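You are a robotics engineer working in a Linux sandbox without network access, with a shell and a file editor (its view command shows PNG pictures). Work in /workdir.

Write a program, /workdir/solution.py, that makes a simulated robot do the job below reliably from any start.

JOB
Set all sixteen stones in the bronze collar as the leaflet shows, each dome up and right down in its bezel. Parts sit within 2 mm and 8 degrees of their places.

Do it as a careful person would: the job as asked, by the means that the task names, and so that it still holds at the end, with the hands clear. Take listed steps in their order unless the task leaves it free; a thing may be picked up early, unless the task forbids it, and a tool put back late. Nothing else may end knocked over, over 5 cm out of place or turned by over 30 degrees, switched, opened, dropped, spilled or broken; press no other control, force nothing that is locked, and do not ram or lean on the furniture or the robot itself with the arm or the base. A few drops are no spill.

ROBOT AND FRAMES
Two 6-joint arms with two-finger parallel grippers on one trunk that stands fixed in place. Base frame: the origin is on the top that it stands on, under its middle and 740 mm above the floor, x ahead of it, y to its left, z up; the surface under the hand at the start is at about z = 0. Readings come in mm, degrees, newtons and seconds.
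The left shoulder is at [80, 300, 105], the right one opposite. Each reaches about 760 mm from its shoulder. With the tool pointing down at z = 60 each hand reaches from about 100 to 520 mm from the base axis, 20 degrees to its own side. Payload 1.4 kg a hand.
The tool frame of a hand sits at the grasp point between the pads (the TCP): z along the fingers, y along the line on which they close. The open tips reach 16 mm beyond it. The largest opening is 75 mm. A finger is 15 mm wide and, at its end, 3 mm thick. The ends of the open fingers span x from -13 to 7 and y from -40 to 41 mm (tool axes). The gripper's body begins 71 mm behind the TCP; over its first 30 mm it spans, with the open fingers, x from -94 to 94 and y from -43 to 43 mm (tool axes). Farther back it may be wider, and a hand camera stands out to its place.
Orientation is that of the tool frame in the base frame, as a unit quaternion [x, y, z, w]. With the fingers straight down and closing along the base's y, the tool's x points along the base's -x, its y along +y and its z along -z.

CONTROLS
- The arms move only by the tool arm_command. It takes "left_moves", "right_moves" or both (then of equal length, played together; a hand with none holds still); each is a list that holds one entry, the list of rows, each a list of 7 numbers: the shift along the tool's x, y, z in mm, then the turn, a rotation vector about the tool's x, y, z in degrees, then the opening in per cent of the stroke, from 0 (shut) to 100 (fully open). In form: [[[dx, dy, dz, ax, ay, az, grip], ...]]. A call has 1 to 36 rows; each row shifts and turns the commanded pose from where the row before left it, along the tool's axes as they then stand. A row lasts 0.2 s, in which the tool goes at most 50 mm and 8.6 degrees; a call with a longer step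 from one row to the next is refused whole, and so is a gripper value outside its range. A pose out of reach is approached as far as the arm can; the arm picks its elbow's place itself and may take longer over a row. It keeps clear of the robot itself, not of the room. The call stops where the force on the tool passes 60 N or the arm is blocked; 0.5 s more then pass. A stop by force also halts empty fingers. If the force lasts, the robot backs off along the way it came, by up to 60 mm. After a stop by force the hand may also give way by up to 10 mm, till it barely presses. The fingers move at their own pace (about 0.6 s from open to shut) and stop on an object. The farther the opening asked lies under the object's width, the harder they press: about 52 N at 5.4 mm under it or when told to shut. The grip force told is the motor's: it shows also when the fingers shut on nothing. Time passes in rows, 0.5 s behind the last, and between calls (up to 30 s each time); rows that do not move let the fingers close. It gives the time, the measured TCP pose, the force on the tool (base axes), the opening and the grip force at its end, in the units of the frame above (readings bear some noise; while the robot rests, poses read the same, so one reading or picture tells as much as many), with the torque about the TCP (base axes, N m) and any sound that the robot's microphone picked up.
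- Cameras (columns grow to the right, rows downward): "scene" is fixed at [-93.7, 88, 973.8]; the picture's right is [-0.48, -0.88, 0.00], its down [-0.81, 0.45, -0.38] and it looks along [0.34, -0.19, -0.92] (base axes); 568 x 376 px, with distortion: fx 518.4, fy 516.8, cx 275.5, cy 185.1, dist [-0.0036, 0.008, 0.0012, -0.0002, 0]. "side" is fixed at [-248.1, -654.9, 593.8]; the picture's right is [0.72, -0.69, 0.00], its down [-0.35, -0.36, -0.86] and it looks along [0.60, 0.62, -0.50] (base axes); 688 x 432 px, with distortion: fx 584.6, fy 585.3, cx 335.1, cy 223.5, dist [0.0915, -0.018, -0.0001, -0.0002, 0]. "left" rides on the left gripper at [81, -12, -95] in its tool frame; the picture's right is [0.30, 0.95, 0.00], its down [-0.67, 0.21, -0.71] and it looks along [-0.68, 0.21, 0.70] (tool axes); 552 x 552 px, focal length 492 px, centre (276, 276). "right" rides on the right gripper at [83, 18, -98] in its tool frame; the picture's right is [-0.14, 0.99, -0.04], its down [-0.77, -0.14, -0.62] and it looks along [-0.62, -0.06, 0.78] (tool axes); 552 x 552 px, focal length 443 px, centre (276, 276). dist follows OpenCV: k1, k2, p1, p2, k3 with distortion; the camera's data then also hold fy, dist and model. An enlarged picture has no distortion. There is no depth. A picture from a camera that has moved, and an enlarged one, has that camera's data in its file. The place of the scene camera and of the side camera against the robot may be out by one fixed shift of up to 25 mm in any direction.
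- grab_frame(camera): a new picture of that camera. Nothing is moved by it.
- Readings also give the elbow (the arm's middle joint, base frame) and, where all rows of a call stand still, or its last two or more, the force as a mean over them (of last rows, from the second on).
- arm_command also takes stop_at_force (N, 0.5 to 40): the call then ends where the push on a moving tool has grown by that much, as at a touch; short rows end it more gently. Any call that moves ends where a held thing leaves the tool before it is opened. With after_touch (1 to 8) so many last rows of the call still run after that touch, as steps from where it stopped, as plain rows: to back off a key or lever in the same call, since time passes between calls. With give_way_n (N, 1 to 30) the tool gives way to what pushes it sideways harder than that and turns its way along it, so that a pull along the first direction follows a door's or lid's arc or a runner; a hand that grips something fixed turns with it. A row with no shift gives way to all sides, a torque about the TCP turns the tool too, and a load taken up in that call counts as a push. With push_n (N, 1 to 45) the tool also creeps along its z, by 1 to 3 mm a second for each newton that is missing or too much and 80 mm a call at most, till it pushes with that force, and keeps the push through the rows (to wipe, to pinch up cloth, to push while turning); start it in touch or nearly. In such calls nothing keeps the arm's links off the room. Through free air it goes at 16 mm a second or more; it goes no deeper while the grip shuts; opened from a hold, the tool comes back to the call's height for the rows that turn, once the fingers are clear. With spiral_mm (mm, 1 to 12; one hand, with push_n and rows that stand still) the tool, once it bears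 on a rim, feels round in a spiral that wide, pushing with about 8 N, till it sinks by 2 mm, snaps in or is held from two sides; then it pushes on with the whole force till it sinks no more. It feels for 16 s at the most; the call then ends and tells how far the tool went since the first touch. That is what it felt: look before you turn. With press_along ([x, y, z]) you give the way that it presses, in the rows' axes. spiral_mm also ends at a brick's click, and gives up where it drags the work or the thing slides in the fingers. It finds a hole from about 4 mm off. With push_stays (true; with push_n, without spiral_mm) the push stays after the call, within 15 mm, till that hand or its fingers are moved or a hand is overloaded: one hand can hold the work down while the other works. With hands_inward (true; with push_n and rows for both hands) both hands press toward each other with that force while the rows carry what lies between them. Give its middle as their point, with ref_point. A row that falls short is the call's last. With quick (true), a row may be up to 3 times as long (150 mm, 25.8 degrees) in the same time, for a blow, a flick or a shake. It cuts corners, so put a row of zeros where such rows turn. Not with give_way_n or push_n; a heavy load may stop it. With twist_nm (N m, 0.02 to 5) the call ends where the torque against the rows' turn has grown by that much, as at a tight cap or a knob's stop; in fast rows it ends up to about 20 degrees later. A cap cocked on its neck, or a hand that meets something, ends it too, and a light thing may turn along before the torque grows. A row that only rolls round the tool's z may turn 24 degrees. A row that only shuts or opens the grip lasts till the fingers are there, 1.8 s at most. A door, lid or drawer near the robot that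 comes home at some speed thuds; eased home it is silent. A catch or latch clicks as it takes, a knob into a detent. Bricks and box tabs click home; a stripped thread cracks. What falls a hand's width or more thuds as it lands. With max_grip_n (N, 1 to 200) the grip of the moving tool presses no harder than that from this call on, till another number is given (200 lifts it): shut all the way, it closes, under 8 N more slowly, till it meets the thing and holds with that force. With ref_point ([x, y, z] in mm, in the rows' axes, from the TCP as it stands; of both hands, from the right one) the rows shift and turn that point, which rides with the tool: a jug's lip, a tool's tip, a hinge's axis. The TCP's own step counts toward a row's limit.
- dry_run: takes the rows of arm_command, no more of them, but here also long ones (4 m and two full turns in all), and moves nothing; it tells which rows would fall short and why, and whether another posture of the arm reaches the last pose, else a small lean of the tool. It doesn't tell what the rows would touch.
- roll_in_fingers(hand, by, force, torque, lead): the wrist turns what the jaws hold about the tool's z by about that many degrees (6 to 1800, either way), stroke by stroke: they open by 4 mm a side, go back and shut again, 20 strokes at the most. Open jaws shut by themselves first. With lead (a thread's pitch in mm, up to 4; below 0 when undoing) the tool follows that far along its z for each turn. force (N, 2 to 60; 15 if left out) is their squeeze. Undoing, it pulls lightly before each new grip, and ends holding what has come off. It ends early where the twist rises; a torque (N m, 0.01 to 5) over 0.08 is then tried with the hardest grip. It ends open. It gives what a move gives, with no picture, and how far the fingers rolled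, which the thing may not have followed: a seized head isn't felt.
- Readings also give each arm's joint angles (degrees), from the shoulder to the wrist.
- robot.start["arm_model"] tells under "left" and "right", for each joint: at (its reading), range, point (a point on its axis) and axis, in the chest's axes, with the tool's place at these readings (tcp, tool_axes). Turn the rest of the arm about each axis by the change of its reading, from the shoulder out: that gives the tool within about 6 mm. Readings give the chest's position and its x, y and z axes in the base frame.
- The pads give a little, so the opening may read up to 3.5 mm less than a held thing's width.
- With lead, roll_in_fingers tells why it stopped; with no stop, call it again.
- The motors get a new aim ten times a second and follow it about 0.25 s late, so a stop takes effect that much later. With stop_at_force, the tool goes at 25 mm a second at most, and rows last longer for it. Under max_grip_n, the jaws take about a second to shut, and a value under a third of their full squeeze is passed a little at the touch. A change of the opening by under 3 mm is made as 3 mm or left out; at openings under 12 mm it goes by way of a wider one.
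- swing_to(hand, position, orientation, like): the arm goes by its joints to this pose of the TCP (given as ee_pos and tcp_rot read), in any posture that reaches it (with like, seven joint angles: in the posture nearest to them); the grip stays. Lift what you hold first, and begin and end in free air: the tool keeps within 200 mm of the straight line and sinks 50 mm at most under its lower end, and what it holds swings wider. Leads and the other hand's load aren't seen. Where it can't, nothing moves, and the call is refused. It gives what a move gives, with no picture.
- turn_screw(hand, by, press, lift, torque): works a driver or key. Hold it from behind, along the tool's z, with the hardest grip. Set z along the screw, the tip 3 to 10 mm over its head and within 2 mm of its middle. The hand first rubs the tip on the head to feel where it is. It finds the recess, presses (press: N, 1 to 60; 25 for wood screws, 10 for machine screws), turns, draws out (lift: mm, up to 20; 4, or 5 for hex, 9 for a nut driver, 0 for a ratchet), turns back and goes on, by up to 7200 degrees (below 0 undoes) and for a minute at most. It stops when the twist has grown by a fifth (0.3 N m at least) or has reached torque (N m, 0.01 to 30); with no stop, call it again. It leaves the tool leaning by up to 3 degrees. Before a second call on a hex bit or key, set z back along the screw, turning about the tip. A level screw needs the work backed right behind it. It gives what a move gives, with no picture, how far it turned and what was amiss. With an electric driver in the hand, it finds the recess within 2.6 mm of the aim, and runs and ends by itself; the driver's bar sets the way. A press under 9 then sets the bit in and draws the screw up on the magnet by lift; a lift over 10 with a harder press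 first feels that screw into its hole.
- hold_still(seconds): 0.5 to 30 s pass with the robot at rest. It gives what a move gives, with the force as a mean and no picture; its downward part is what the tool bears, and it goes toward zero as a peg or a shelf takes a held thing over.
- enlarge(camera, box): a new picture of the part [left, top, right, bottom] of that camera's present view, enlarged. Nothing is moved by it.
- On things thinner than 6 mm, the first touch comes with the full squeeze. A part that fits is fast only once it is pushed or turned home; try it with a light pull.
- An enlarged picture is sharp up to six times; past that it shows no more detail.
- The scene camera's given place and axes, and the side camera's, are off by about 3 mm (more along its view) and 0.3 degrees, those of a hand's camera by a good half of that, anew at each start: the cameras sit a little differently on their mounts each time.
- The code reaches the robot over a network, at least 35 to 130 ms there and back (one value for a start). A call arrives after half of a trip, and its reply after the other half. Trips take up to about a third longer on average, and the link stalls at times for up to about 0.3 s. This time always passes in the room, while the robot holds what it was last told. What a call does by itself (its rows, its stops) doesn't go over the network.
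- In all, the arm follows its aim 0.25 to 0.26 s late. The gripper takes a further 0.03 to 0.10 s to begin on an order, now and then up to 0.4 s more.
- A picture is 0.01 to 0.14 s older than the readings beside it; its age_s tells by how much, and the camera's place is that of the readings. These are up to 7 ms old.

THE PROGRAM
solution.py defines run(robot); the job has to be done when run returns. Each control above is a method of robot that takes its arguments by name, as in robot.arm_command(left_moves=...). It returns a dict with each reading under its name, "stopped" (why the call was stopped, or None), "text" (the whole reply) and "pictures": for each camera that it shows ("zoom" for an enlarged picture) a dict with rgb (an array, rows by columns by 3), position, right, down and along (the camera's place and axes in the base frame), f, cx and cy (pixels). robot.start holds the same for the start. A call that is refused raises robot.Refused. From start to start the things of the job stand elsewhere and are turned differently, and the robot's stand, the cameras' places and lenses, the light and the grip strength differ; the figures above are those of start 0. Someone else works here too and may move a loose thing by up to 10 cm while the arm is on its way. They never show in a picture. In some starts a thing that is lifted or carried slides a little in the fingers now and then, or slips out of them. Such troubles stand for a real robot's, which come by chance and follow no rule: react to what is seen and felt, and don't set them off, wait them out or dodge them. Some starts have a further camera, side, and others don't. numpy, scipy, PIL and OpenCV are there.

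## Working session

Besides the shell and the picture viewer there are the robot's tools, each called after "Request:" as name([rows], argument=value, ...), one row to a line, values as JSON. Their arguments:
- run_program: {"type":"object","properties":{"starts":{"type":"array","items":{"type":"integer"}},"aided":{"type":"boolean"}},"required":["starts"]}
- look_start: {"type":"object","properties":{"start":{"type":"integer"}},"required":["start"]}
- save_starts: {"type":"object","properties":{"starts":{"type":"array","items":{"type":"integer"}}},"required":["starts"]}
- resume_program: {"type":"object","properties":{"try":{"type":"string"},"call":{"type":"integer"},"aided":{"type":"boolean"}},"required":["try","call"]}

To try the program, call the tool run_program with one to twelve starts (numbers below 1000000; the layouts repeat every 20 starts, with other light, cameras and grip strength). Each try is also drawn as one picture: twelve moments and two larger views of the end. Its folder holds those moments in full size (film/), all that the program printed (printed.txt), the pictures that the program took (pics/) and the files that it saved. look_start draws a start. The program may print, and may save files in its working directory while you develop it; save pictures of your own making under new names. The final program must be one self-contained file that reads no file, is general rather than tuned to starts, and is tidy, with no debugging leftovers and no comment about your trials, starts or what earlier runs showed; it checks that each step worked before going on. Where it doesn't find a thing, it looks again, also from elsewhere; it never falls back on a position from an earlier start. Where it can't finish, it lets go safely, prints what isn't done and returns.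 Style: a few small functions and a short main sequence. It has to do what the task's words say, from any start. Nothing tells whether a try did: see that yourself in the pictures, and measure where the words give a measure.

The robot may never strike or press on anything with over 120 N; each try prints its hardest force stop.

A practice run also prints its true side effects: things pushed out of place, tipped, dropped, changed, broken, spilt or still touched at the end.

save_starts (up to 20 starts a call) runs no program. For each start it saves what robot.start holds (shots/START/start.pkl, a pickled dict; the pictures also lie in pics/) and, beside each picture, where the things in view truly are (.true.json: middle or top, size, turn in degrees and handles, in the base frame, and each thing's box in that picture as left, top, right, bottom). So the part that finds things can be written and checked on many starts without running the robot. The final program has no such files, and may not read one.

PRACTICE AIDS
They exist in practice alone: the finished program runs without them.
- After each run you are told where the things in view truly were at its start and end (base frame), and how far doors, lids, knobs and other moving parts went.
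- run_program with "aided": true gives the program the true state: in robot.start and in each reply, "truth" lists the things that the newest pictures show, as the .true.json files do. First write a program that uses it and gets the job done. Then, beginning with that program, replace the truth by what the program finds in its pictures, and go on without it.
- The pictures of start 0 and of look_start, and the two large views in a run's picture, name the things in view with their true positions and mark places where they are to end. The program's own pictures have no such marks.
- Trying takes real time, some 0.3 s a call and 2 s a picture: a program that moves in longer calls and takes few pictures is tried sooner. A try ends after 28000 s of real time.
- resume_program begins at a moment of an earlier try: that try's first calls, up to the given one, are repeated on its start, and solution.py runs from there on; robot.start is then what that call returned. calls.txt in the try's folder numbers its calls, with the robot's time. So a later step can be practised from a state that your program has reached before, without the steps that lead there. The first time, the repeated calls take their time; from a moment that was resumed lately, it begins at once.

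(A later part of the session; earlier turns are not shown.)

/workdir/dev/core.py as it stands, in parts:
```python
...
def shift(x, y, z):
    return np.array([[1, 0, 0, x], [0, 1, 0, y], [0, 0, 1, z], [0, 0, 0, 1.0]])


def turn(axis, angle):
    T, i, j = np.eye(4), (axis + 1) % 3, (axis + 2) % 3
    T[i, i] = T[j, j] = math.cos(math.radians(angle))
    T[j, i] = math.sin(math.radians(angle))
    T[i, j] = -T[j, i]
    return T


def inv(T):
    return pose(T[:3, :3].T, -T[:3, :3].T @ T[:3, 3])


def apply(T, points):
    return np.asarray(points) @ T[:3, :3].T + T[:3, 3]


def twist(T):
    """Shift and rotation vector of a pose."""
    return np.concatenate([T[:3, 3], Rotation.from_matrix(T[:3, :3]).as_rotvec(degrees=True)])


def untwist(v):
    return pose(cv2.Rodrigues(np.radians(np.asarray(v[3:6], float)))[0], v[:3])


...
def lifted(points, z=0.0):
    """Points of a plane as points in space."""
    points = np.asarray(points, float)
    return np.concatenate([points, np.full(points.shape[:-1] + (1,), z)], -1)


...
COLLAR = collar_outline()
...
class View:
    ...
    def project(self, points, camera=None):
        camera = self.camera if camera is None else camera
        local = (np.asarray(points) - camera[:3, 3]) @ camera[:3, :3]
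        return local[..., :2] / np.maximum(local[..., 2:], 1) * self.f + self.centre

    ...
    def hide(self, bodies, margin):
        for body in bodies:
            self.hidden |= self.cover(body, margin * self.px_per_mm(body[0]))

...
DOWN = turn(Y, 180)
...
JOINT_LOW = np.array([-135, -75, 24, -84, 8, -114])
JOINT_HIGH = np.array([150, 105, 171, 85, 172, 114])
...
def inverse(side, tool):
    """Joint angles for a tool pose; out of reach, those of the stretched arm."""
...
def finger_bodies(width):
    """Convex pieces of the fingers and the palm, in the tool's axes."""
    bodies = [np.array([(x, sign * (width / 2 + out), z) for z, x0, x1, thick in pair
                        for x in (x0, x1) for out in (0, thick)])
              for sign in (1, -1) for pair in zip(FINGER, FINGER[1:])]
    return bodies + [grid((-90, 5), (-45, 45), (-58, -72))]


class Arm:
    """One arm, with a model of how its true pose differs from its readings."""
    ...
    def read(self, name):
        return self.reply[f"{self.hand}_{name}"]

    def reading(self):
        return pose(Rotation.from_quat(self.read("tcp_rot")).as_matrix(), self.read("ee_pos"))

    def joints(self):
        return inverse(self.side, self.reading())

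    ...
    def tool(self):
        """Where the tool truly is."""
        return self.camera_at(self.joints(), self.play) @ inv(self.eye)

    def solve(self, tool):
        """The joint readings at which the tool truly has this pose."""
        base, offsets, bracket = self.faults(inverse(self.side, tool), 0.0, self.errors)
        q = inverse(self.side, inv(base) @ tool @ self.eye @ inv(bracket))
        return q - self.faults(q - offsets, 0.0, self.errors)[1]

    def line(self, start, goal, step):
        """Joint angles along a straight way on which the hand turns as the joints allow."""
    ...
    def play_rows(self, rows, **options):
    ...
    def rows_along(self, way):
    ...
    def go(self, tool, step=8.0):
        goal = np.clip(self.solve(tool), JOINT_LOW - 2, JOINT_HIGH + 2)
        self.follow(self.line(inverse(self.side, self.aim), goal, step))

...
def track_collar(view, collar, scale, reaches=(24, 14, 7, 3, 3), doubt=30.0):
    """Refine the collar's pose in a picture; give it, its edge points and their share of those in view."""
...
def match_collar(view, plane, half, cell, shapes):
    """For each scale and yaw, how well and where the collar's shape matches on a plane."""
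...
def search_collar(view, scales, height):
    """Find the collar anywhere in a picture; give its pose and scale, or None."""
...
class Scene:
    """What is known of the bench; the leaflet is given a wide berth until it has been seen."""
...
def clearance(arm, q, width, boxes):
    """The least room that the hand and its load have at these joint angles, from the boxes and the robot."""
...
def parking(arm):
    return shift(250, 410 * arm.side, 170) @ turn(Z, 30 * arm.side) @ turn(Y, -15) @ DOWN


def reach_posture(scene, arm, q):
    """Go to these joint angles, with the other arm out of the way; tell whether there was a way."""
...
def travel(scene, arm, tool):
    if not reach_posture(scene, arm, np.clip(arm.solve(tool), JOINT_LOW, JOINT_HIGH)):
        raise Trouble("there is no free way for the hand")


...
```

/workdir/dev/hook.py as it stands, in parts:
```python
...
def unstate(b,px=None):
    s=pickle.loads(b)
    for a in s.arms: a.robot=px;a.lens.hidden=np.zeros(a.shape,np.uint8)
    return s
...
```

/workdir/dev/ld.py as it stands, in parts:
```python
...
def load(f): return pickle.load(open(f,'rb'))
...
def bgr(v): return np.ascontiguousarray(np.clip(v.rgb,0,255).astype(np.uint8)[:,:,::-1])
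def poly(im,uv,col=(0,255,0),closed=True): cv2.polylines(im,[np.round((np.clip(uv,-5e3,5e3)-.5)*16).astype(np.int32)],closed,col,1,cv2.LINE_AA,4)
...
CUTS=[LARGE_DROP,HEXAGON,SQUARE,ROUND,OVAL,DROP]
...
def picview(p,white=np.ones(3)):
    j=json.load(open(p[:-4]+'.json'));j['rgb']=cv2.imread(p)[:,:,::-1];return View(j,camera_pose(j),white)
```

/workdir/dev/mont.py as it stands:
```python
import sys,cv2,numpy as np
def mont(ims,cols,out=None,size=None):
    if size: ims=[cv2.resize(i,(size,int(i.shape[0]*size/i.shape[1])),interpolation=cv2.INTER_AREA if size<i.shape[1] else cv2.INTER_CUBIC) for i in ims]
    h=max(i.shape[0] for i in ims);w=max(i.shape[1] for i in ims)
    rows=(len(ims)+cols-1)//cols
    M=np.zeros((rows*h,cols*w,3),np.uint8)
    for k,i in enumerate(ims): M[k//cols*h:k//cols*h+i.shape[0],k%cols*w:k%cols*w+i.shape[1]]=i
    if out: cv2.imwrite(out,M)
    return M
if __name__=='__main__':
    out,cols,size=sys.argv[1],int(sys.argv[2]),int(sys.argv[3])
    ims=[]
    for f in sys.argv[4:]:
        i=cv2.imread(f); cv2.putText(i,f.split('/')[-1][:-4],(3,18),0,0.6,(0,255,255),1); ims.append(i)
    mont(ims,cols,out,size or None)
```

View /workdir/runs/010_start9/spot0.jpg

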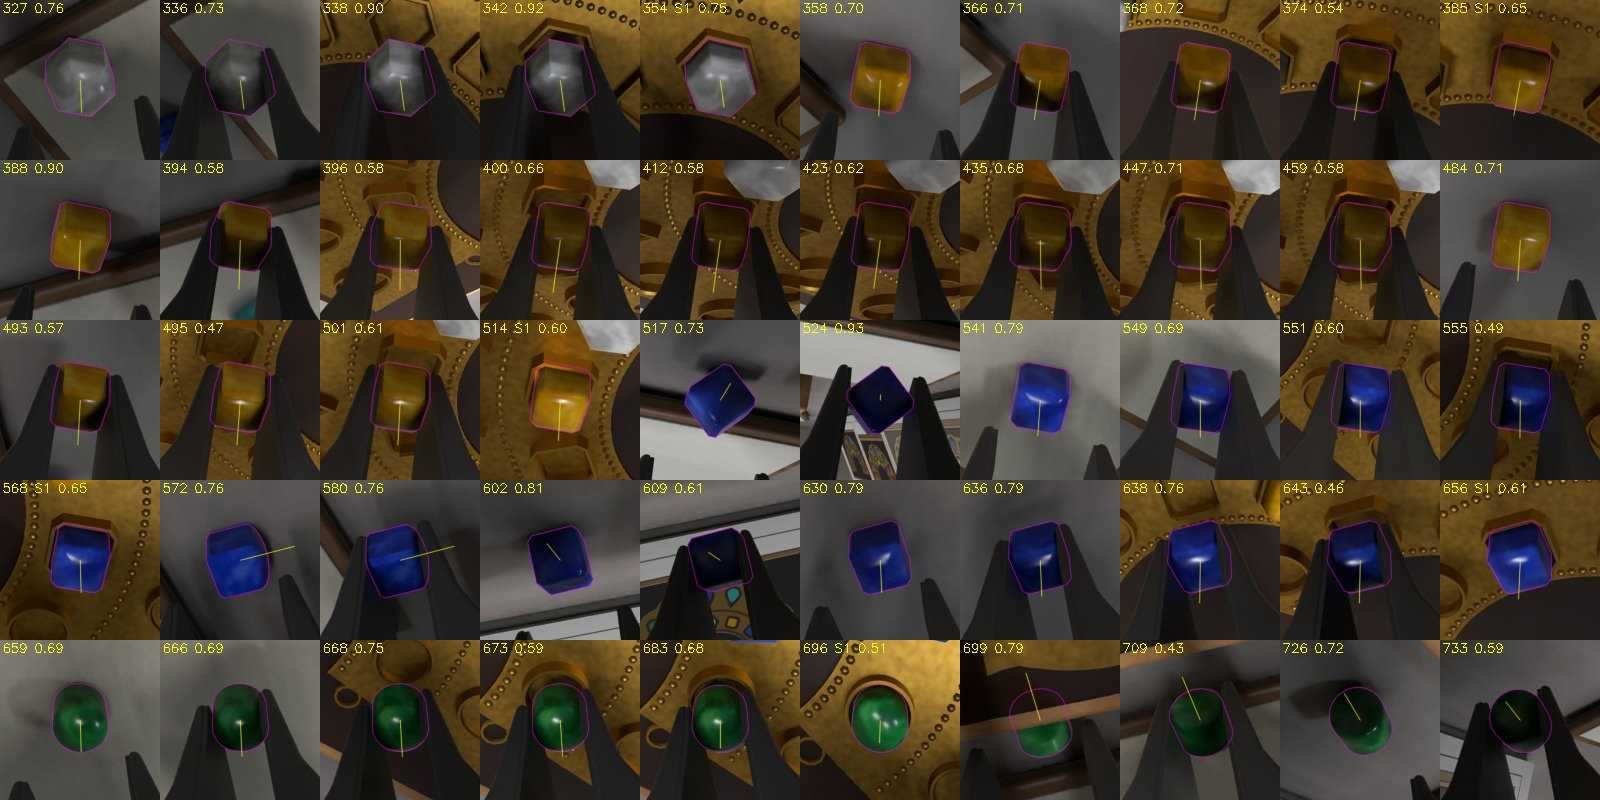

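```bash
cd /workdir && sed -n '294,317p;333,372p;503,525p;549,575p' runs/010_start9/log.txt | grep -v "seated" | cut -c1-5,17-150
```

```text
 938  pick left ameth-oval (333.5 70.5 9.9 t1 h-74) slant 0 w 15 cost 13/10
 942   spot lying 0.68 seen 1.00 [ 9.18 -1.04 37.09] d [0.52 0.26 0.39] [-0.  0.  0.]
 951   spot held 0.57 seen 0.41 [ 0.14  0.21 13.16] d [-1.08  0.53 -0.23] [-0.  1.  0.]
 951   width 13.9
 951  set
 953   spot held 0.85 seen 0.41 [ 1.46 -0.18 12.14] d [ 1.32 -0.39 -1.02] [-0. -0. -0.]
 954   collar 195 1.15 [-0.49  0.91 -0.21] [-0.07  0.03 -0.01]
 954   tool-goal [ 0.88  2.18 25.91] [-0.8 -0.2 -0.8]
 958   spot held 0.85 seen 0.41 [ 1.34 -0.43 12.21] d [-0.13 -0.25  0.08] [ 0.  1. -0.]
 959   collar 151 1.0 [-0.4   1.14 -1.19] [ 0.06 -0.08  0.15]
 959   tool-goal [-0.22 -0.3   7.42] [0.1 0.8 0.3]
 970   spot held 0.69 seen 0.41 [ 1.73 -0.18 12.06] d [ 0.39  0.25 -0.15] [-0. -1. -0.]
 971   collar 146 1.01 [ 0.1   1.32 -0.76] [ 0.15 -0.03  0.24]
 971   tool-goal [-0.55  1.03  3.51] [ 0.  -0.6 -0.5]
 982   spot held 0.89 seen 0.41 [ 1.42 -0.13 12.07] d [-0.3   0.05  0.01] [0. 1. 0.]
 983   collar 147 1.01 [-0.41  1.19 -1.29] [ 0.07 -0.04  0.11]
 983   tool-goal [ 1.1  -0.2   5.55] [ 0.1  0.9 -0.1]
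 994   spot held 0.86 seen 0.41 [ 1.46 -0.68 12.16] d [ 0.03 -0.55  0.09] [0. 0. 0.]
 995   collar 148 1.01 [-1.71  0.46 -1.06] [-0.08 -0.1  -0.05]
 995   tool-goal [ 0.93 -0.13  5.37] [-0.1  0.1 -0.1]
1001   let_go (310.2 -9.0 31.9 t0 h-160) off [-0.75  0.97  2.  ] [1.9, -2.0, 3.5]
1006   collar 188 1.03 [-0.84  0.71 -0.36] [-0.23 -0.02 -0.08]
1007 == advance 13 ameth-oval
1037  pick right carne-oval (176.4 -346.8 11.1 t2 h142) slant 0 w 15 cost 15/10
1040   spot lying 0.67 seen 1.00 [ 1.41 -1.26 41.17] d [-1.02 -1.03  1.82] [-1. -4.  2.]
1048   spot held 0.56 seen 0.40 [ 1.05 -0.2  13.44] d [0.03 1.2  0.1 ] [-0.  0.  0.]
1048   width 13.9
1048  set
1050   spot held 0.58 seen 0.40 [ 0.9  -0.15 13.4 ] d [-0.16  0.05 -0.04] [ 0.  1. -0.]
1051   collar 137 1.04 [0.21 0.4  1.63] [ 0.34  0.31 -0.08]
1051   tool-goal [ 1.79 -1.4  24.92] [ 0.2  0.8 -0.2]
1056   spot held 0.38 seen 0.40 [ 1.17 -0.09 13.44] d [0.28 0.06 0.04] [ 0.  0. -0.]
1057   spot held 0.36 seen 0.40 [ 1.2  -0.11 13.45] d [0.31 0.05 0.04] [1. 0. 0.]
1058   collar 139 1.09 [0.47 0.07 1.72] [ 0.33  0.35 -0.17]
1058   tool-goal [0.12 1.52 7.22] [ 0.  -0.2 -0.1]
1064   let_go (348.2 -3.9 33.1 t1 h179) off [0.01 0.12 0.4 ] [-4.0, -2.9, -0.9]
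1069   collar 149 1.06 [0.07 0.24 1.42] [ 0.34  0.22 -0.08]
1070 == advance 15 carne-oval
1070  pick right carne-oval (367.3 145.0 10.0 t1 h-38) slant 20 w 15 cost 33/32
1073   spot lying 0.65 seen 1.00 [ 7.72  0.3  36.35] d [-1.85 -2.48 -2.09] [-1.  3.  1.]
1083   spot held 0.52 seen 0.59 [ 2.42 -0.24 19.22] d [0.25 0.64 0.14] [-1. -1.  0.]
1083   width 13.9
1083  set
1085   spot held 0.67 seen 0.57 [ 3.46  0.12 16.98] d [ 1.04  0.36 -2.23] [ 0. -0. -1.]
1086   collar 254 1.09 [ 0.36 -0.2   0.4 ] [ 0.11  0.03 -0.02]
1086   tool-goal [-5.59 -6.24 31.79] [-0.8  2.6 -0.7]
1089   spot held 0.49 seen 0.57 [ 3.44  0.14 16.94] d [-0.02  0.02 -0.05] [ 0.  0. -0.]
1090   collar 232 1.06 [ 0.33 -0.29  0.3 ] [ 0.1   0.02 -0.09]
1090   tool-goal [-0.23  0.26  7.71] [ 0.1  0.3 -0.2]
1101   spot held 0.34 seen 0.57 [ 4.76  1.4  15.75] d [ 1.32  1.26 -1.18] [ 0. -2.  1.]
1102   spot held 0.40 seen 0.57 [ 5.12  1.22 15.22] d [ 1.68  1.08 -1.72] [ 2. -2.  4.]
1103   collar 221 1.04 [ 0.14 -0.48  0.45] [ 0.14  0.03 -0.09]
1103   tool-goal [-1.22 -0.55  4.76] [-0.4  0.3  0.2]
1108   let_go (325.7 -196.5 32.1 t0 h-13) off [-0.08 -0.04  0.71] [0.5, -0.4, 3.1]
1113   collar 306 1.07 [0.2  0.27 0.46] [ 0.06 -0.04  0.04]
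1114 == check
1116  collar 338 1.16 [-0.37 -0.36  0.3 ] [-0.13 -0.18 -0.13]
1135  collar 437 1.35 [ 0.09 -1.17  0.59] [-0.08 -0.06 -0.1 ]
1522  pick right carne-oval (325.8 -196.6 31.2 t0 h165) slant 0 w 15 cost 14/10
1525   spot lying 0.43 seen 1.00 [-0.69  0.92 37.89] d [-1.43 -0.33  1.3 ] [ 4. -0. -4.]
1532   spot held 0.78 seen 0.44 [ 2.26  0.02 13.36] d [ 1.57  0.07 -1.77] [-1. -1.  1.]
1532   width 13.9
1532  set
1534   spot held 0.40 seen 0.42 [ 1.99  0.26 13.34] d [-0.27  0.25 -0.03] [-0.  0.  0.]
1535   spot held 0.37 seen 0.44 [ 1.98  0.51 13.37] d [-0.27  0.5   0.01] [-1.  0. -0.]
1536   collar 139 1.03 [0.19 0.45 1.6 ] [ 0.35  0.29 -0.08]
1536   tool-goal [ 1.41 -2.31 24.04] [ 0.2  0.1 -0.1]
1541   spot held 0.19 seen 0.42 [ 2.35 -0.09 13.37] d [ 0.09 -0.1   0.01] [-0. -0.  0.]
1542   spot held 0.45 seen 0.65 [ 8.68  2.6  12.77] d [ 6.43  2.59 -0.59] [-1.  5. -2.]
1543   collar 139 1.06 [0.22 0.58 0.8 ] [ 0.35  0.34 -0.14]
1543   tool-goal [-2.33 -5.36 13.3 ] [-0.7  5.3 -2.3]
1549   !! FORCE right [-2.8, -3.0, 22.1]
1550   !! FORCE right [-4.9, -5.6, 21.5]
1551   !! FORCE right [-4.5, -4.0, 22.9]
1552   !! FORCE right [-3.5, -4.1, 24.5]
1553   !! FORCE right [-2.6, -3.7, 25.1]
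1554   spot held 0.37 seen 0.76 [10.67  3.93 11.93] d [ 1.99  1.33 -0.84] [-7.  8.  1.]
1555   spot held 0.37 seen 0.81 [10.96  4.38 11.89] d [ 2.28  1.78 -0.88] [-4. 15.  0.]
1556   collar 132 1.02 [-1.05  3.73 -1.58] [0.26 0.43 0.07]
1556   tool-goal [-0.37 -5.47 12.99] [-0.2  0.7  0.2]
1557   !! FORCE right [-4.3, -7.3, 26.5]
1580   spot held 0.15 seen 0.62 [ 8.19  2.36 12.67] d [-0.5  -0.25 -0.1 ] [ 1. -0.  0.]
1581   spot held 0.37 seen 0.88 [15.44  6.89 12.54] d [ 6.75  4.28 -0.22] [-11.   2.  13.]
1582   collar 32 0.36 [-0.9  -0.99 -2.07] [-0.15 -0.25 -0.03]
1582   !! TROUBLE seating_pose the collar is not seen where it was
1582 recover
1583  !! FORCE right [-1.3, -6.0, 33.7]
1583  put_down
1584   !! STOP stopped in row 10 (right hand): the force on the tool passed its limit at 60 N (the readings are from after the stop); the c
1584   !! TROUBLE put_down a move was stopped: stopped in row 10 (right hand): the force on the tool passed its limit at 60 N (the readings
1584 == advance 14 carne-oval
1584  find_again carnelian [ 325.79 -196.58   31.17]
1590   inspect carne no 3 oval (325.7 -196.9 28.2 t0 h164) h33.0 d2 [0.1]
1598   inspect carne no 3 oval (263.4 -235.9 10.7 t0 h86) h15.5 d9 [0.06]
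1605   inspect carne no 3 oval (281.2 -197.1 32.1 t0 h47) h36.9 d9 [0.09]
1611   inspect carne no 3 oval (294.9 -214.8 25.7 t0 h78) h30.5 d6 [0.08]
1619   inspect carne no 3 oval (325.9 -196.3 28.1 t0 h172) h32.9 d4 [0.11]
1625   inspect carne no 3 oval (310.9 -196.8 37.2 t0 h172) h42.0 d10 [0.08]
1631   inspect carne no 3 oval (329.2 -241.3 15.3 t0 h78) h20.1 d11 [0.07]
1643   inspect carne OK 5 oval (332.7 -27.9 33.4 t73 h-62) h38.2 d5 [0.49]
1643  pick right carne-oval (348.2 -3.9 31.9 t0 h-0) slant 0 w 15 cost 16/10
1646   spot held 0.10 seen 0.47 [ 1.58 -2.   39.05] d [0.2  0.19 0.05] [-0.  0.  0.]
1646   !! TROUBLE pick the stone no longer lies as it did
1646 recover
1647 == advance 14 carne-oval
1647  find_again carnelian [343.6  -11.18  58.18]
1653   inspect carne no 3 oval (348.5 -3.1 25.8 t0 h0) h30.6 d10 [0.13]
1669   inspect carne OK 5 oval (441.9 -49.1 2.8 t179 h77) h7.6 d2 [0.58]
```

View /workdir/runs/010_start9/final0.jpg

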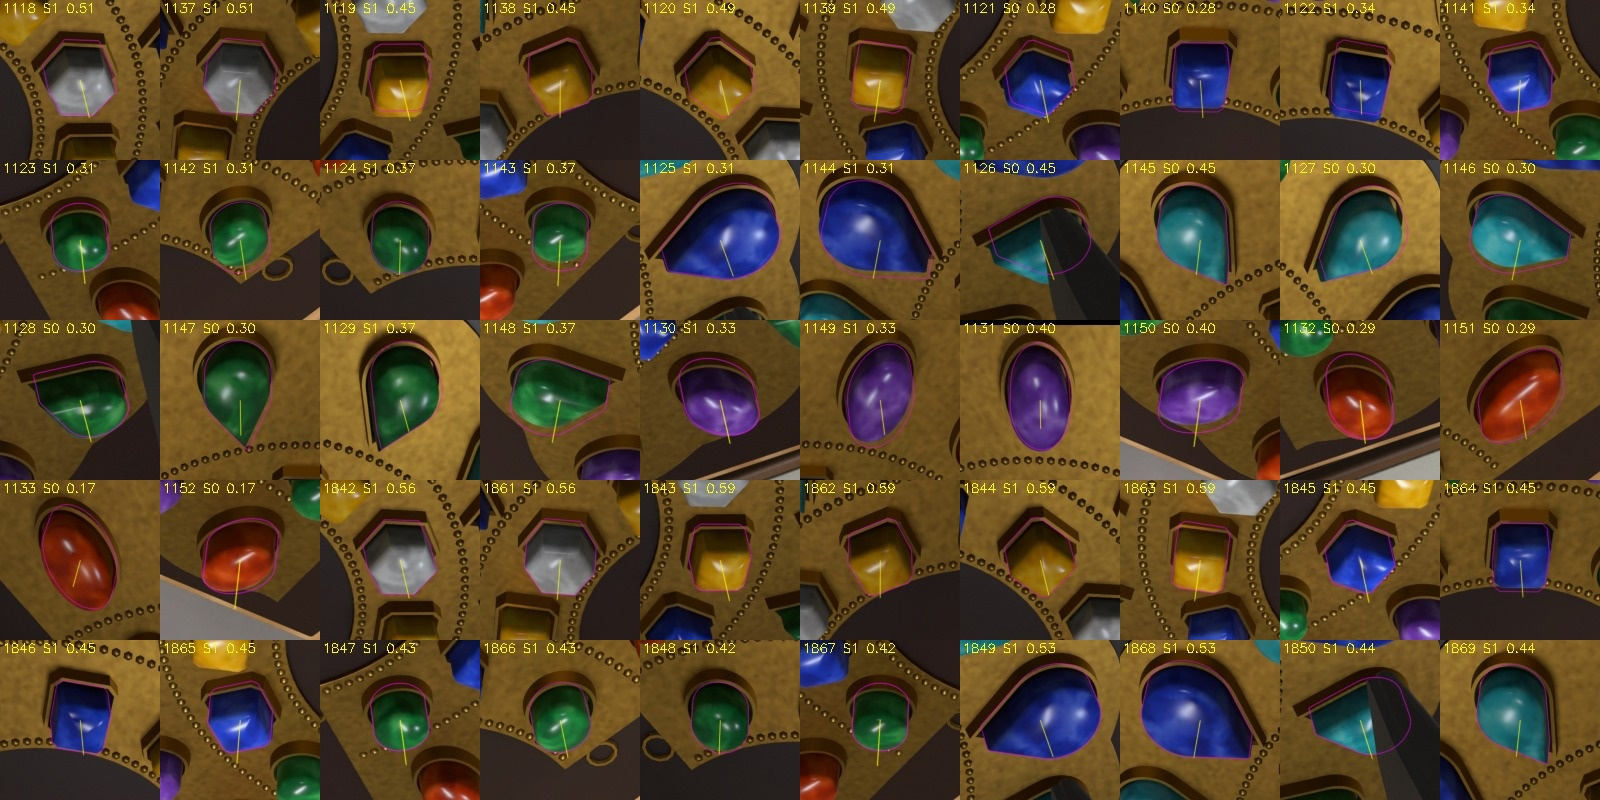

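```bash
cd /workdir && python dev/mont.py out/m.png 4 380 runs/010_start9/pics/{1059,1537,1544,1557,1583,1542,1555,1582}_zoom.png; grep -n "STOP" runs/010_start9/log.txt | cut -c1-600; ls runs/010_start9/film; python - <<'E'
import sys;sys.path.insert(0,'dev')
from hook import *
d=load('runs/010_start9/log.pkl');sc=unstate(d['scene'])
for n in (1059,1537,1544,1557,1583):
    v=d['views'][n];a=sc.arms[1];q=a.solve(v['tool']);print(n,v['tool'][:3,3],q,v['camera'][:3,3],clearance(a,q,15,[sc.leaflet]))
print(inv(sc.leaflet[0])@shift(0,-145,76))
E
```

```text
556:1584 2250  202    !! STOP stopped in row 10 (right hand): the force on the tool passed its limit at 60 N (the readings are from after the stop); the commanded pose is now the measured one
00_0s.png
01_51s.png
02_129s.png
03_214s.png
04_368s.png
05_580s.png
06_892s.png
07_1106s.png
08_1365s.png
09_1685s.png
10_2193s.png
11_2704s.png
1059 [348.02  -2.24  53.35] [ 49.83  40.69  65.05  73.8   89.92 -37.91] [324.88 -85.33 149.16] 121.76776070816751
1537 [349.    -3.07  69.91] [ 50.67  42.1   59.34  79.51  92.34 -38.84] [326.75 -82.38 169.07] 127.9065918596848
1544 [348.37  -1.41  58.63] [ 50.89  41.78  62.38  76.32  92.37 -38.46] [325.33 -81.25 157.19] 123.39453324760726
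1557 [348.73   1.77  56.  ] [ 49.89  38.3   68.12  70.13  89.51 -37.06] [321.89 -85.09 147.39] 122.52002400324486
1583 [350.97   9.86  46.12] [ 50.23  39.49  68.31  67.89  89.13 -37.01] [324.24 -78.57 136.04] 117.91651947451322
[[  -0.16    0.49   -0.85  457.12]
 [  -0.99   -0.08    0.14 -133.9 ]
 [   0.      0.87    0.5    -1.55]
 [   0.      0.      0.      1.  ]][ WARN:0@0.009] global loadsave.cpp:275 findDecoder imread_('runs/010_start9/pics/1059_zoom.png'): can't open/read file: check file path/integrity
[ WARN:0@0.020] global loadsave.cpp:275 findDecoder imread_('runs/010_start9/pics/1544_zoom.png'): can't open/read file: check file path/integrity
[ WARN:0@0.020] global loadsave.cpp:275 findDecoder imread_('runs/010_start9/pics/1557_zoom.png'): can't open/read file: check file path/integrity
[ WARN:0@0.033] global loadsave.cpp:275 findDecoder imread_('runs/010_start9/pics/1542_zoom.png'): can't open/read file: check file path/integrity
[ WARN:0@0.033] global loadsave.cpp:275 findDecoder imread_('runs/010_start9/pics/1555_zoom.png'): can't open/read file: check file path/integrity
[ WARN:0@0.033] global loadsave.cpp:275 findDecoder imread_('runs/010_start9/pics/1582_zoom.png'): can't open/read file: check file path/integrity
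Traceback (most recent call last):
  File "/workdir/dev/mont.py", line 15, in <module>
    mont(ims,cols,out,size or None)
    ~~~~^^^^^^^^^^^^^^^^^^^^^^^^^^^
  File "/workdir/dev/mont.py", line 3, in mont
    if size: ims=[cv2.resize(i,(size,int(i.shape[0]*size/i.shape[1])),interpolation=cv2.INTER_AREA if size<i.shape[1] else cv2.INTER_CUBIC) for i in ims]
                                         ^^^^^^^
AttributeError: 'NoneType' object has no attribute 'shape'
```

View /workdir/out/m.png

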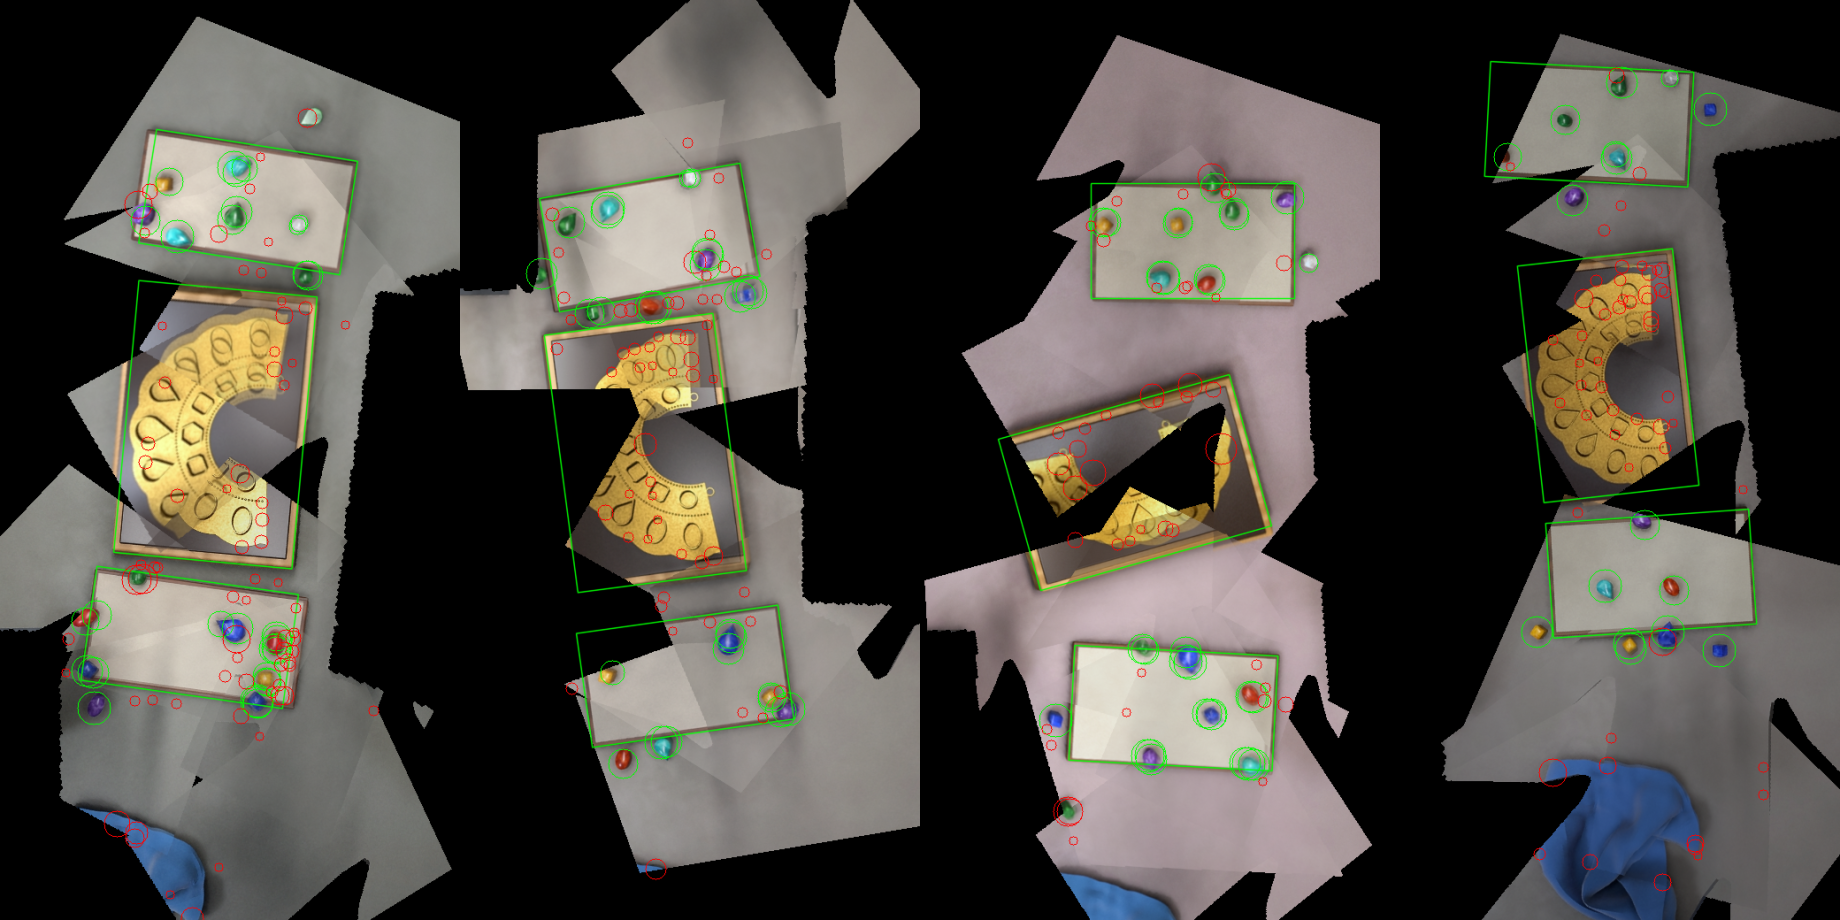

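```bash
cd /workdir && ls runs/010_start9/pics/*.png | wc -l; grep -c enlarge runs/010_start9/calls.txt; ls runs/010_start9/pics/*zoom.png | sed 's/.*\///;s/_zoom.png//' | sort -n | tr '\n' ' ' | cut -c1-700; echo; grep enlarge runs/010_start9/calls.txt | awk '{printf $1" "}' | cut -c1-300; du -sh runs/010_start9
```

```text
637
633
005 007 010 012 015 017 019 022 024 026 029 032 034 037 038 040 041 043 044 050 052 055 057 060 062 064 067 069 071 074 076 078 081 082 084 085 087 088 089 094 095 096 099 103 106 108 112 114 118 120 122 125 127 129 132 134 136 138 143 147 149 151 154 158 161 163 166 168 170 172 174 176 180 182 184 188 190 192 194 197 199 201 203 207 209 211 213 216 218 220 222 226 228 230 233 235 237 240 243 245 248 250 253 256 258 260 264 266 268 270 272 275 277 280 282 284 287 289 291 293 295 299 301 303 306 308 311 313 315 318 320 322 325 327 329 331 333 335 337 339 342 344 346 348 350 353 356 358 360 363 365 368 372 381 383 384 387 388 398 399 403 412 414 415 420 421 430 431 434 440 442 443 446 447 459 

4 6 8 10 12 14 16 18 20 22 24 26 28 30 31 33 34 36 37 41 43 45 47 49 51 53 55 57 59 61 63 65 67 68 70 71 73 74 75 78 79 80 82 85 87 89 92 94 97 99 101 103 105 107 109 111 113 115 119 122 124 126 128 131 134 136 138 140 142 144 146 148 151 153 155 158 160 162 164 166 168 170 172 175 177 179 181 183 1
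246M	runs/010_start9
```

```bash
cd /workdir && cat >> dev/hook.py <<'E'
class Run:
    def __init__(s,name):
        s.dir='/workdir/runs/'+name;s.d=load(s.dir+'/log.pkl');s.V=s.d['views'];s.calls=s.d['calls'];s.sc=s.state(s.d['scene'])
        s.F=dict(zip(sorted(s.V),sorted(glob.glob(s.dir+'/pics/*zoom.png'),key=lambda p:int(p.split('/')[-1][:-9]))[-len(s.V):]))
    def state(s,b):
        sc=unstate(b)
        for o in sc.stones+sc.bezels+[a.load for a in sc.arms if a.load]: o.cut=CUT[o.cut.name]
        return sc
    def view(s,n):
        e=s.V[n];v=picview(s.F[n],e['white']);v.read=v.camera;v.camera=e['camera'];v.tool=e['tool'];v.n=n;v.e=e;v.arm=s.sc.arms[e['hand']=='right']
        v.hide([apply(v.tool,b) for b in finger_bodies(e['width'])],1.0)
        if 'hidden' in e: v.hidden=cv2.imdecode(e['hidden'],0)
        return v
    def of(s,tag): return [c for c in s.calls if c[0]==tag]
CUT={c.name:c for c in CUTS}
E
cat > dev/t20.py <<'E'
from hook import *
r=Run('010_start2');ims=[]
for n in r.V:
    v=r.view(n)
    if v.e['hand']=='right':
        t=track_collar(v,r.sc.collar,r.sc.scale);f=search_collar(v,[r.sc.scale],r.sc.collar[2,3]);print(n,t[1:],twist(t[0]),f and twist(f[0]))
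        im=bgr(v);poly(im,v.project(apply(r.sc.collar,lifted(COLLAR)*r.sc.scale)));poly(im,v.project(apply(t[0],lifted(COLLAR)*r.sc.scale)),(255,0,255));ims.append(im)
print(twist(r.sc.collar),r.sc.scale)
mont(ims[:8],4,'out/m.png',300)
E
python dev/t20.py
cp solution.py dev/sol_hook.py
cat > solution.py <<'E'
import sys
sys.path.insert(0,'/workdir/dev')
from ld import *
def run(robot):
    sc=Scene(robot);L=[];rng=np.random.default_rng(1);o=Arm.play_rows
    def pr(a,rows,**k):
        path=[]
        for r in rows: a.cmd=a.cmd@untwist(r);path.append(inverse(a.side,a.cmd))
        o(a,rows,**k);L.append((a.side,np.array(path),a.joints(),a.read('contact_force')))
    Arm.play_rows=pr
    for a in sc.arms: a.cmd=a.aim.copy();a.go(parking(a),30)
    for a in sc.arms:
        for i in range(14):
            T=shift(rng.uniform(200,360),a.side*rng.uniform(30,380),rng.uniform(100,130))@turn(Z,rng.uniform(-50,50)-20*a.side)@turn(Y,rng.uniform(-20,0))@DOWN
            if not reach_posture(sc,a,np.clip(a.solve(T),JOINT_LOW+5,JOINT_HIGH-5)): continue
            T=a.tool()
            a.go(shift(0,0,-12)@T,5)
            for j in range(6):
                a.aim=a.cmd.copy();q=inverse(a.side,a.cmd)+rng.normal(size=6)*rng.choice([.15,.4,.8]);a.play_rows(a.rows_along([q]))
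            a.play_rows(np.zeros((1,6)));a.aim=a.reading()
        travel(sc,a,parking(a))
    pickle.dump(L,open('log.pkl','wb'))
E
```

```text
38 (79, np.float64(0.16424116424116425)) [385.57 -81.31   2.44 -12.51   3.22 -96.11] [344.14 -98.76   9.34  -3.78  -2.37 -86.46]
40 (64, np.float64(0.13445378151260504)) [ 356.64 -101.81   39.61   -6.58    5.57 -107.71] [ 385.73 -117.02   40.12    1.52   -1.7   -93.15]
42 (20, np.float64(0.10582010582010581)) [372.86 -94.83  30.27   1.25  -6.56 -89.96] None
44 (22, np.float64(0.1004566210045662)) [370.   -97.38  29.74   4.49   8.26 -83.94] None
46 (306, np.float64(0.9444444444444444)) [ 376.63 -117.46   31.77   -0.1    -1.49  -92.1 ] None
48 (204, np.float64(1.0909090909090908)) [370.3  -90.91  28.04  -0.71   0.94 -91.58] None
50 (72, np.float64(0.2706766917293233)) [363.62 -87.65  54.2    3.99  -5.88 -92.66] None
52 (35, np.float64(0.1724137931034483)) [371.54 -95.37  45.66  -6.74 -10.82 -91.52] None
54 (24, np.float64(0.11162790697674418)) [ 363.49 -120.88   56.64   15.87  -13.77  -90.63] None
56 (224, np.float64(1.0)) [ 375.69 -102.36   34.61    1.17   -2.17  -89.97] None
58 (330, np.float64(0.9705882352941176)) [366.36 -88.73  29.95   0.26   1.45 -90.29] [366.36 -88.72  29.94   0.26   1.45 -90.28]
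60 (36, np.float64(0.10682492581602374)) [ 372.62 -136.5    58.38  -20.23   14.17  -85.94] [ 389.13 -115.92   30.53    0.34   -2.54  -92.2 ]
62 (12, np.float64(0.0425531914893617)) [ 364.83 -103.71    7.3     3.36    6.73  -96.31] None
[371.06 -97.    26.51  -0.    -0.   -90.31] 1.000698873952276
```

View /workdir/out/m.png

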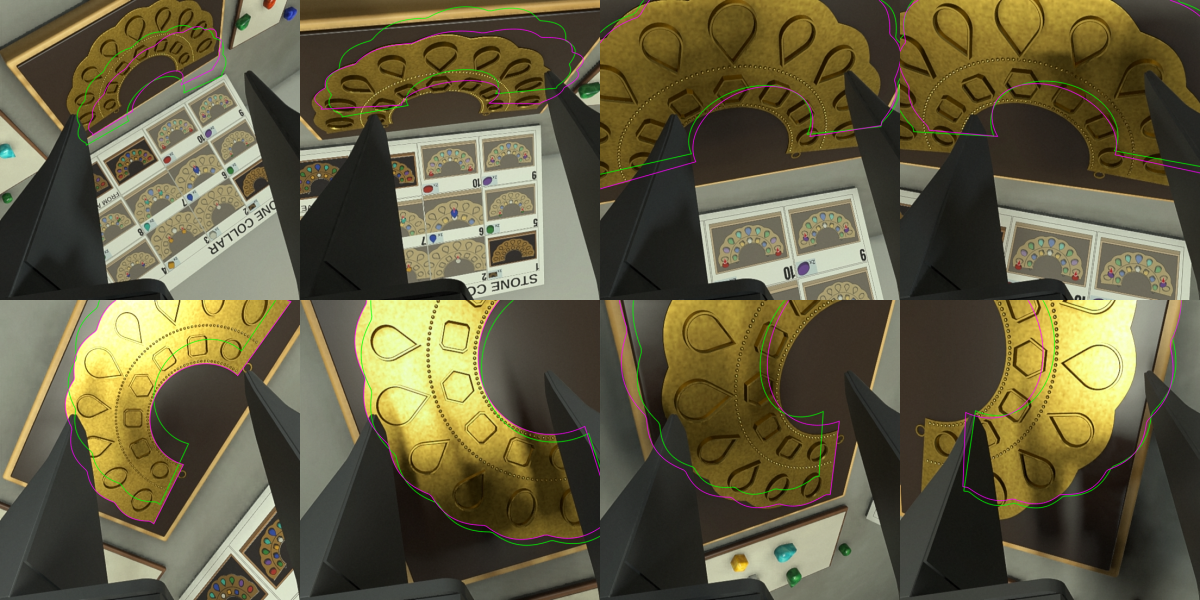

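Request:
run_program(starts=[2,9], aided=true)

```text
start 2: the program ran to its end; ended at 255 s after 257 calls; force stops 0; side effects: none; picture: runs/011_start2/film.png
truly, at the start (base frame, mm): collar setting block middle [306.0, -99.0, 14.0], turned -91.0 degrees; carnelian oval middle [364.0, 153.0, 13.0], turned 78.0 degrees; amethyst oval middle [288.0, -397.0, 13.0], turned 89.0 degrees; malachite drop middle [352.0, -386.0, 13.0], turned 157.0 degrees; turquoise drop middle [336.0, -321.0, 13.0], turned -74.0 degrees; large lapis drop middle [439.0, 231.0, 4.0], turned 133.0 degrees; turquoise drop middle [227.0, -380.0, 13.0], turned 115.0 degrees; malachite drop middle [373.0, 100.0, 13.0], turned 41.0 degrees; amethyst oval middle [217.0, -315.0, 13.0], turned 98.0 degrees; carnelian oval middle [189.0, 94.0, 4.0], turned 23.0 degrees; malachite cabochon middle [446.0, -390.0, 4.0], turned 45.0 degrees; lapis square middle [256.0, 221.0, 13.0], turned -126.0 degrees; amber square middle [320.0, 132.0, 13.0], turned -133.0 degrees; howlite hexagon middle [294.0, -358.0, 13.0], turned -127.0 degrees; amber square middle [277.0, -306.0, 13.0], turned -28.0 degrees; lapis square middle [191.0, 138.0, 4.0], turned 172.0 degrees
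truly, at the end (base frame, mm): collar setting block middle [306.0, -99.0, 14.0], turned -91.0 degrees; carnelian oval middle [364.0, 153.0, 13.0], turned 78.0 degrees; amethyst oval middle [288.0, -397.0, 13.0], turned 89.0 degrees; malachite drop middle [352.0, -386.0, 13.0], turned 157.0 degrees; turquoise drop middle [336.0, -321.0, 13.0], turned -74.0 degrees; large lapis drop middle [439.0, 231.0, 4.0], turned 133.0 degrees; turquoise drop middle [227.0, -380.0, 13.0], turned 115.0 degrees; malachite drop middle [373.0, 100.0, 13.0], turned 41.0 degrees; amethyst oval middle [217.0, -315.0, 13.0], turned 98.0 degrees; carnelian oval middle [189.0, 94.0, 4.0], turned 23.0 degrees; malachite cabochon middle [446.0, -390.0, 4.0], turned 45.0 degrees; lapis square middle [256.0, 221.0, 13.0], turned -126.0 degrees; amber square middle [320.0, 132.0, 13.0], turned -133.0 degrees; howlite hexagon middle [294.0, -358.0, 13.0], turned -127.0 degrees; amber square middle [277.0, -306.0, 13.0], turned -28.0 degrees; lapis square middle [191.0, 138.0, 4.0], turned 172.0 degrees

start 9: the program ran to its end; ended at 253 s after 257 calls; force stops 0; side effects: none; picture: runs/011_start9/film.png
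truly, at the start (base frame, mm): collar setting block middle [298.0, -95.0, 13.0], turned -96.0 degrees; carnelian oval middle [177.0, -346.0, 11.0], turned 141.0 degrees; amethyst oval middle [257.0, -298.0, 3.0], turned -132.0 degrees; malachite drop middle [312.0, -423.0, 11.0], turned -155.0 degrees; turquoise drop middle [310.0, -338.0, 11.0], turned -31.0 degrees; large lapis drop middle [363.0, 196.0, 10.0], turned -174.0 degrees; turquoise drop middle [295.0, 147.0, 11.0], turned -34.0 degrees; malachite drop middle [170.0, -414.0, 11.0], turned -145.0 degrees; amethyst oval middle [333.0, 70.0, 11.0], turned 106.0 degrees; carnelian oval middle [367.0, 143.0, 11.0], turned 142.0 degrees; malachite cabochon middle [250.0, -383.0, 11.0], turned -174.0 degrees; lapis square middle [413.0, -397.0, 3.0], turned 173.0 degrees; amber square middle [320.0, 207.0, 3.0], turned -129.0 degrees; howlite hexagon middle [369.0, -431.0, 11.0], turned -42.0 degrees; amber square middle [217.0, 194.0, 3.0], turned 125.0 degrees; lapis square middle [422.0, 215.0, 4.0], turned -1.0 degrees
truly, at the end (base frame, mm): collar setting block middle [298.0, -95.0, 13.0], turned -96.0 degrees; carnelian oval middle [177.0, -346.0, 11.0], turned 141.0 degrees; amethyst oval middle [257.0, -298.0, 3.0], turned -132.0 degrees; malachite drop middle [312.0, -423.0, 11.0], turned -155.0 degrees; turquoise drop middle [310.0, -338.0, 11.0], turned -31.0 degrees; large lapis drop middle [363.0, 196.0, 10.0], turned -174.0 degrees; turquoise drop middle [295.0, 147.0, 11.0], turned -34.0 degrees; malachite drop middle [170.0, -414.0, 11.0], turned -145.0 degrees; amethyst oval middle [333.0, 70.0, 11.0], turned 106.0 degrees; carnelian oval middle [367.0, 143.0, 11.0], turned 142.0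 degrees; malachite cabochon middle [250.0, -383.0, 11.0], turned -174.0 degrees; lapis square middle [413.0, -397.0, 3.0], turned 173.0 degrees; amber square middle [320.0, 207.0, 3.0], turned -129.0 degrees; howlite hexagon middle [369.0, -431.0, 11.0], turned -42.0 degrees; amber square middle [217.0, 194.0, 3.0], turned 125.0 degrees; lapis square middle [422.0, 215.0, 4.0], turned -1.0 degrees
```

```bash
cd /workdir && cp dev/sol_hook.py solution.py && cat > dev/t20.py <<'E'
from hook import *
for name in ('010_start2','010_start9'):
  r=Run(name)
  for n in list(r.V)[:30]:
    v=r.view(n)
    if v.f>600: continue
    t=time.time()
    gs=[r.sc.collar]+[m[2] for m in match_collar(v,r.sc.collar,250,4,[(r.sc.scale,y) for y in (-5,0,5)])]
    F=[track_collar(v,g,r.sc.scale,(30,20,12,6,3,3)) for g in gs]
    print(n,[(f[1],round(float(f[2]),1)) for f in F],round(time.time()-t,2)) if min(f[2] for f in F)<.7 else 0
E
python dev/t20.py
cat > dev/t21.py <<'E'
from ld import *
ims=[]
for s in (2,9):
  L=load(f'runs/011_start{s}/log.pkl')
  for side in (1,-1):
    E=[l for l in L if l[0]==side];q=np.array([l[2] for l in E]);c=np.array([l[1][-1] for l in E]);e=(c-q)[1:];dq=np.diff(q,axis=0);n=np.array([len(l[1]) for l in E])[1:]
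    for j in range(6):
        im=np.full((230,300,3),255,np.uint8);cv2.line(im,(150,0),(150,230),(200,)*3);cv2.line(im,(0,115),(300,115),(200,)*3)
        for a,b,k in zip(dq[:,j],e[:,j],n): cv2.circle(im,(int(150+np.arcsinh(a*4)*24),int(115-b*80)),2,(255,0,0) if k==1 else (0,0,255),-1)
        cv2.putText(im,f'{s} {side} j{j}',(2,12),0,.45,0);ims.append(im)
mont(ims[:18],6,'out/m.png')
E
python dev/t21.py
```

```text
5 [(80, 0.2), (370, 1.0), (370, 1.0), (370, 1.0)] 0.09
9 [(123, 0.3), (131, 0.3), (111, 0.3), (118, 0.3)] 0.09
13 [(351, 0.7), (506, 1.0), (514, 1.0), (513, 1.0)] 0.09
17 [(180, 0.5), (388, 1.0), (388, 1.0), (153, 0.4)] 0.09
21 [(121, 0.2), (495, 1.0), (495, 1.0), (494, 0.9)] 0.09
23 [(342, 0.9), (342, 0.9), (342, 0.9), (125, 0.3)] 0.09
38 [(80, 0.2), (140, 0.3), (421, 1.0), (130, 0.3)] 0.09
40 [(51, 0.1), (388, 0.9), (389, 0.9), (388, 0.9)] 0.09
42 [(56, 0.3), (222, 1.0), (222, 1.0), (222, 1.0)] 0.08
44 [(18, 0.1), (209, 1.0), (209, 1.0), (209, 1.0)] 0.08
50 [(41, 0.2), (296, 1.0), (296, 1.0), (93, 0.3)] 0.08
52 [(36, 0.2), (200, 0.9), (200, 0.9), (200, 0.9)] 0.08
54 [(51, 0.3), (246, 1.0), (246, 1.0), (246, 1.0)] 0.08
60 [(101, 0.3), (364, 1.0), (364, 1.0), (364, 1.0)] 0.08
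62 [(23, 0.1), (171, 1.0), (171, 1.0), (171, 1.0)] 0.08
19 [(348, 1.0), (349, 1.0), (349, 1.0), (95, 0.3)] 0.09
21 [(115, 0.3), (110, 0.2), (435, 1.0), (378, 0.8)] 0.09
```

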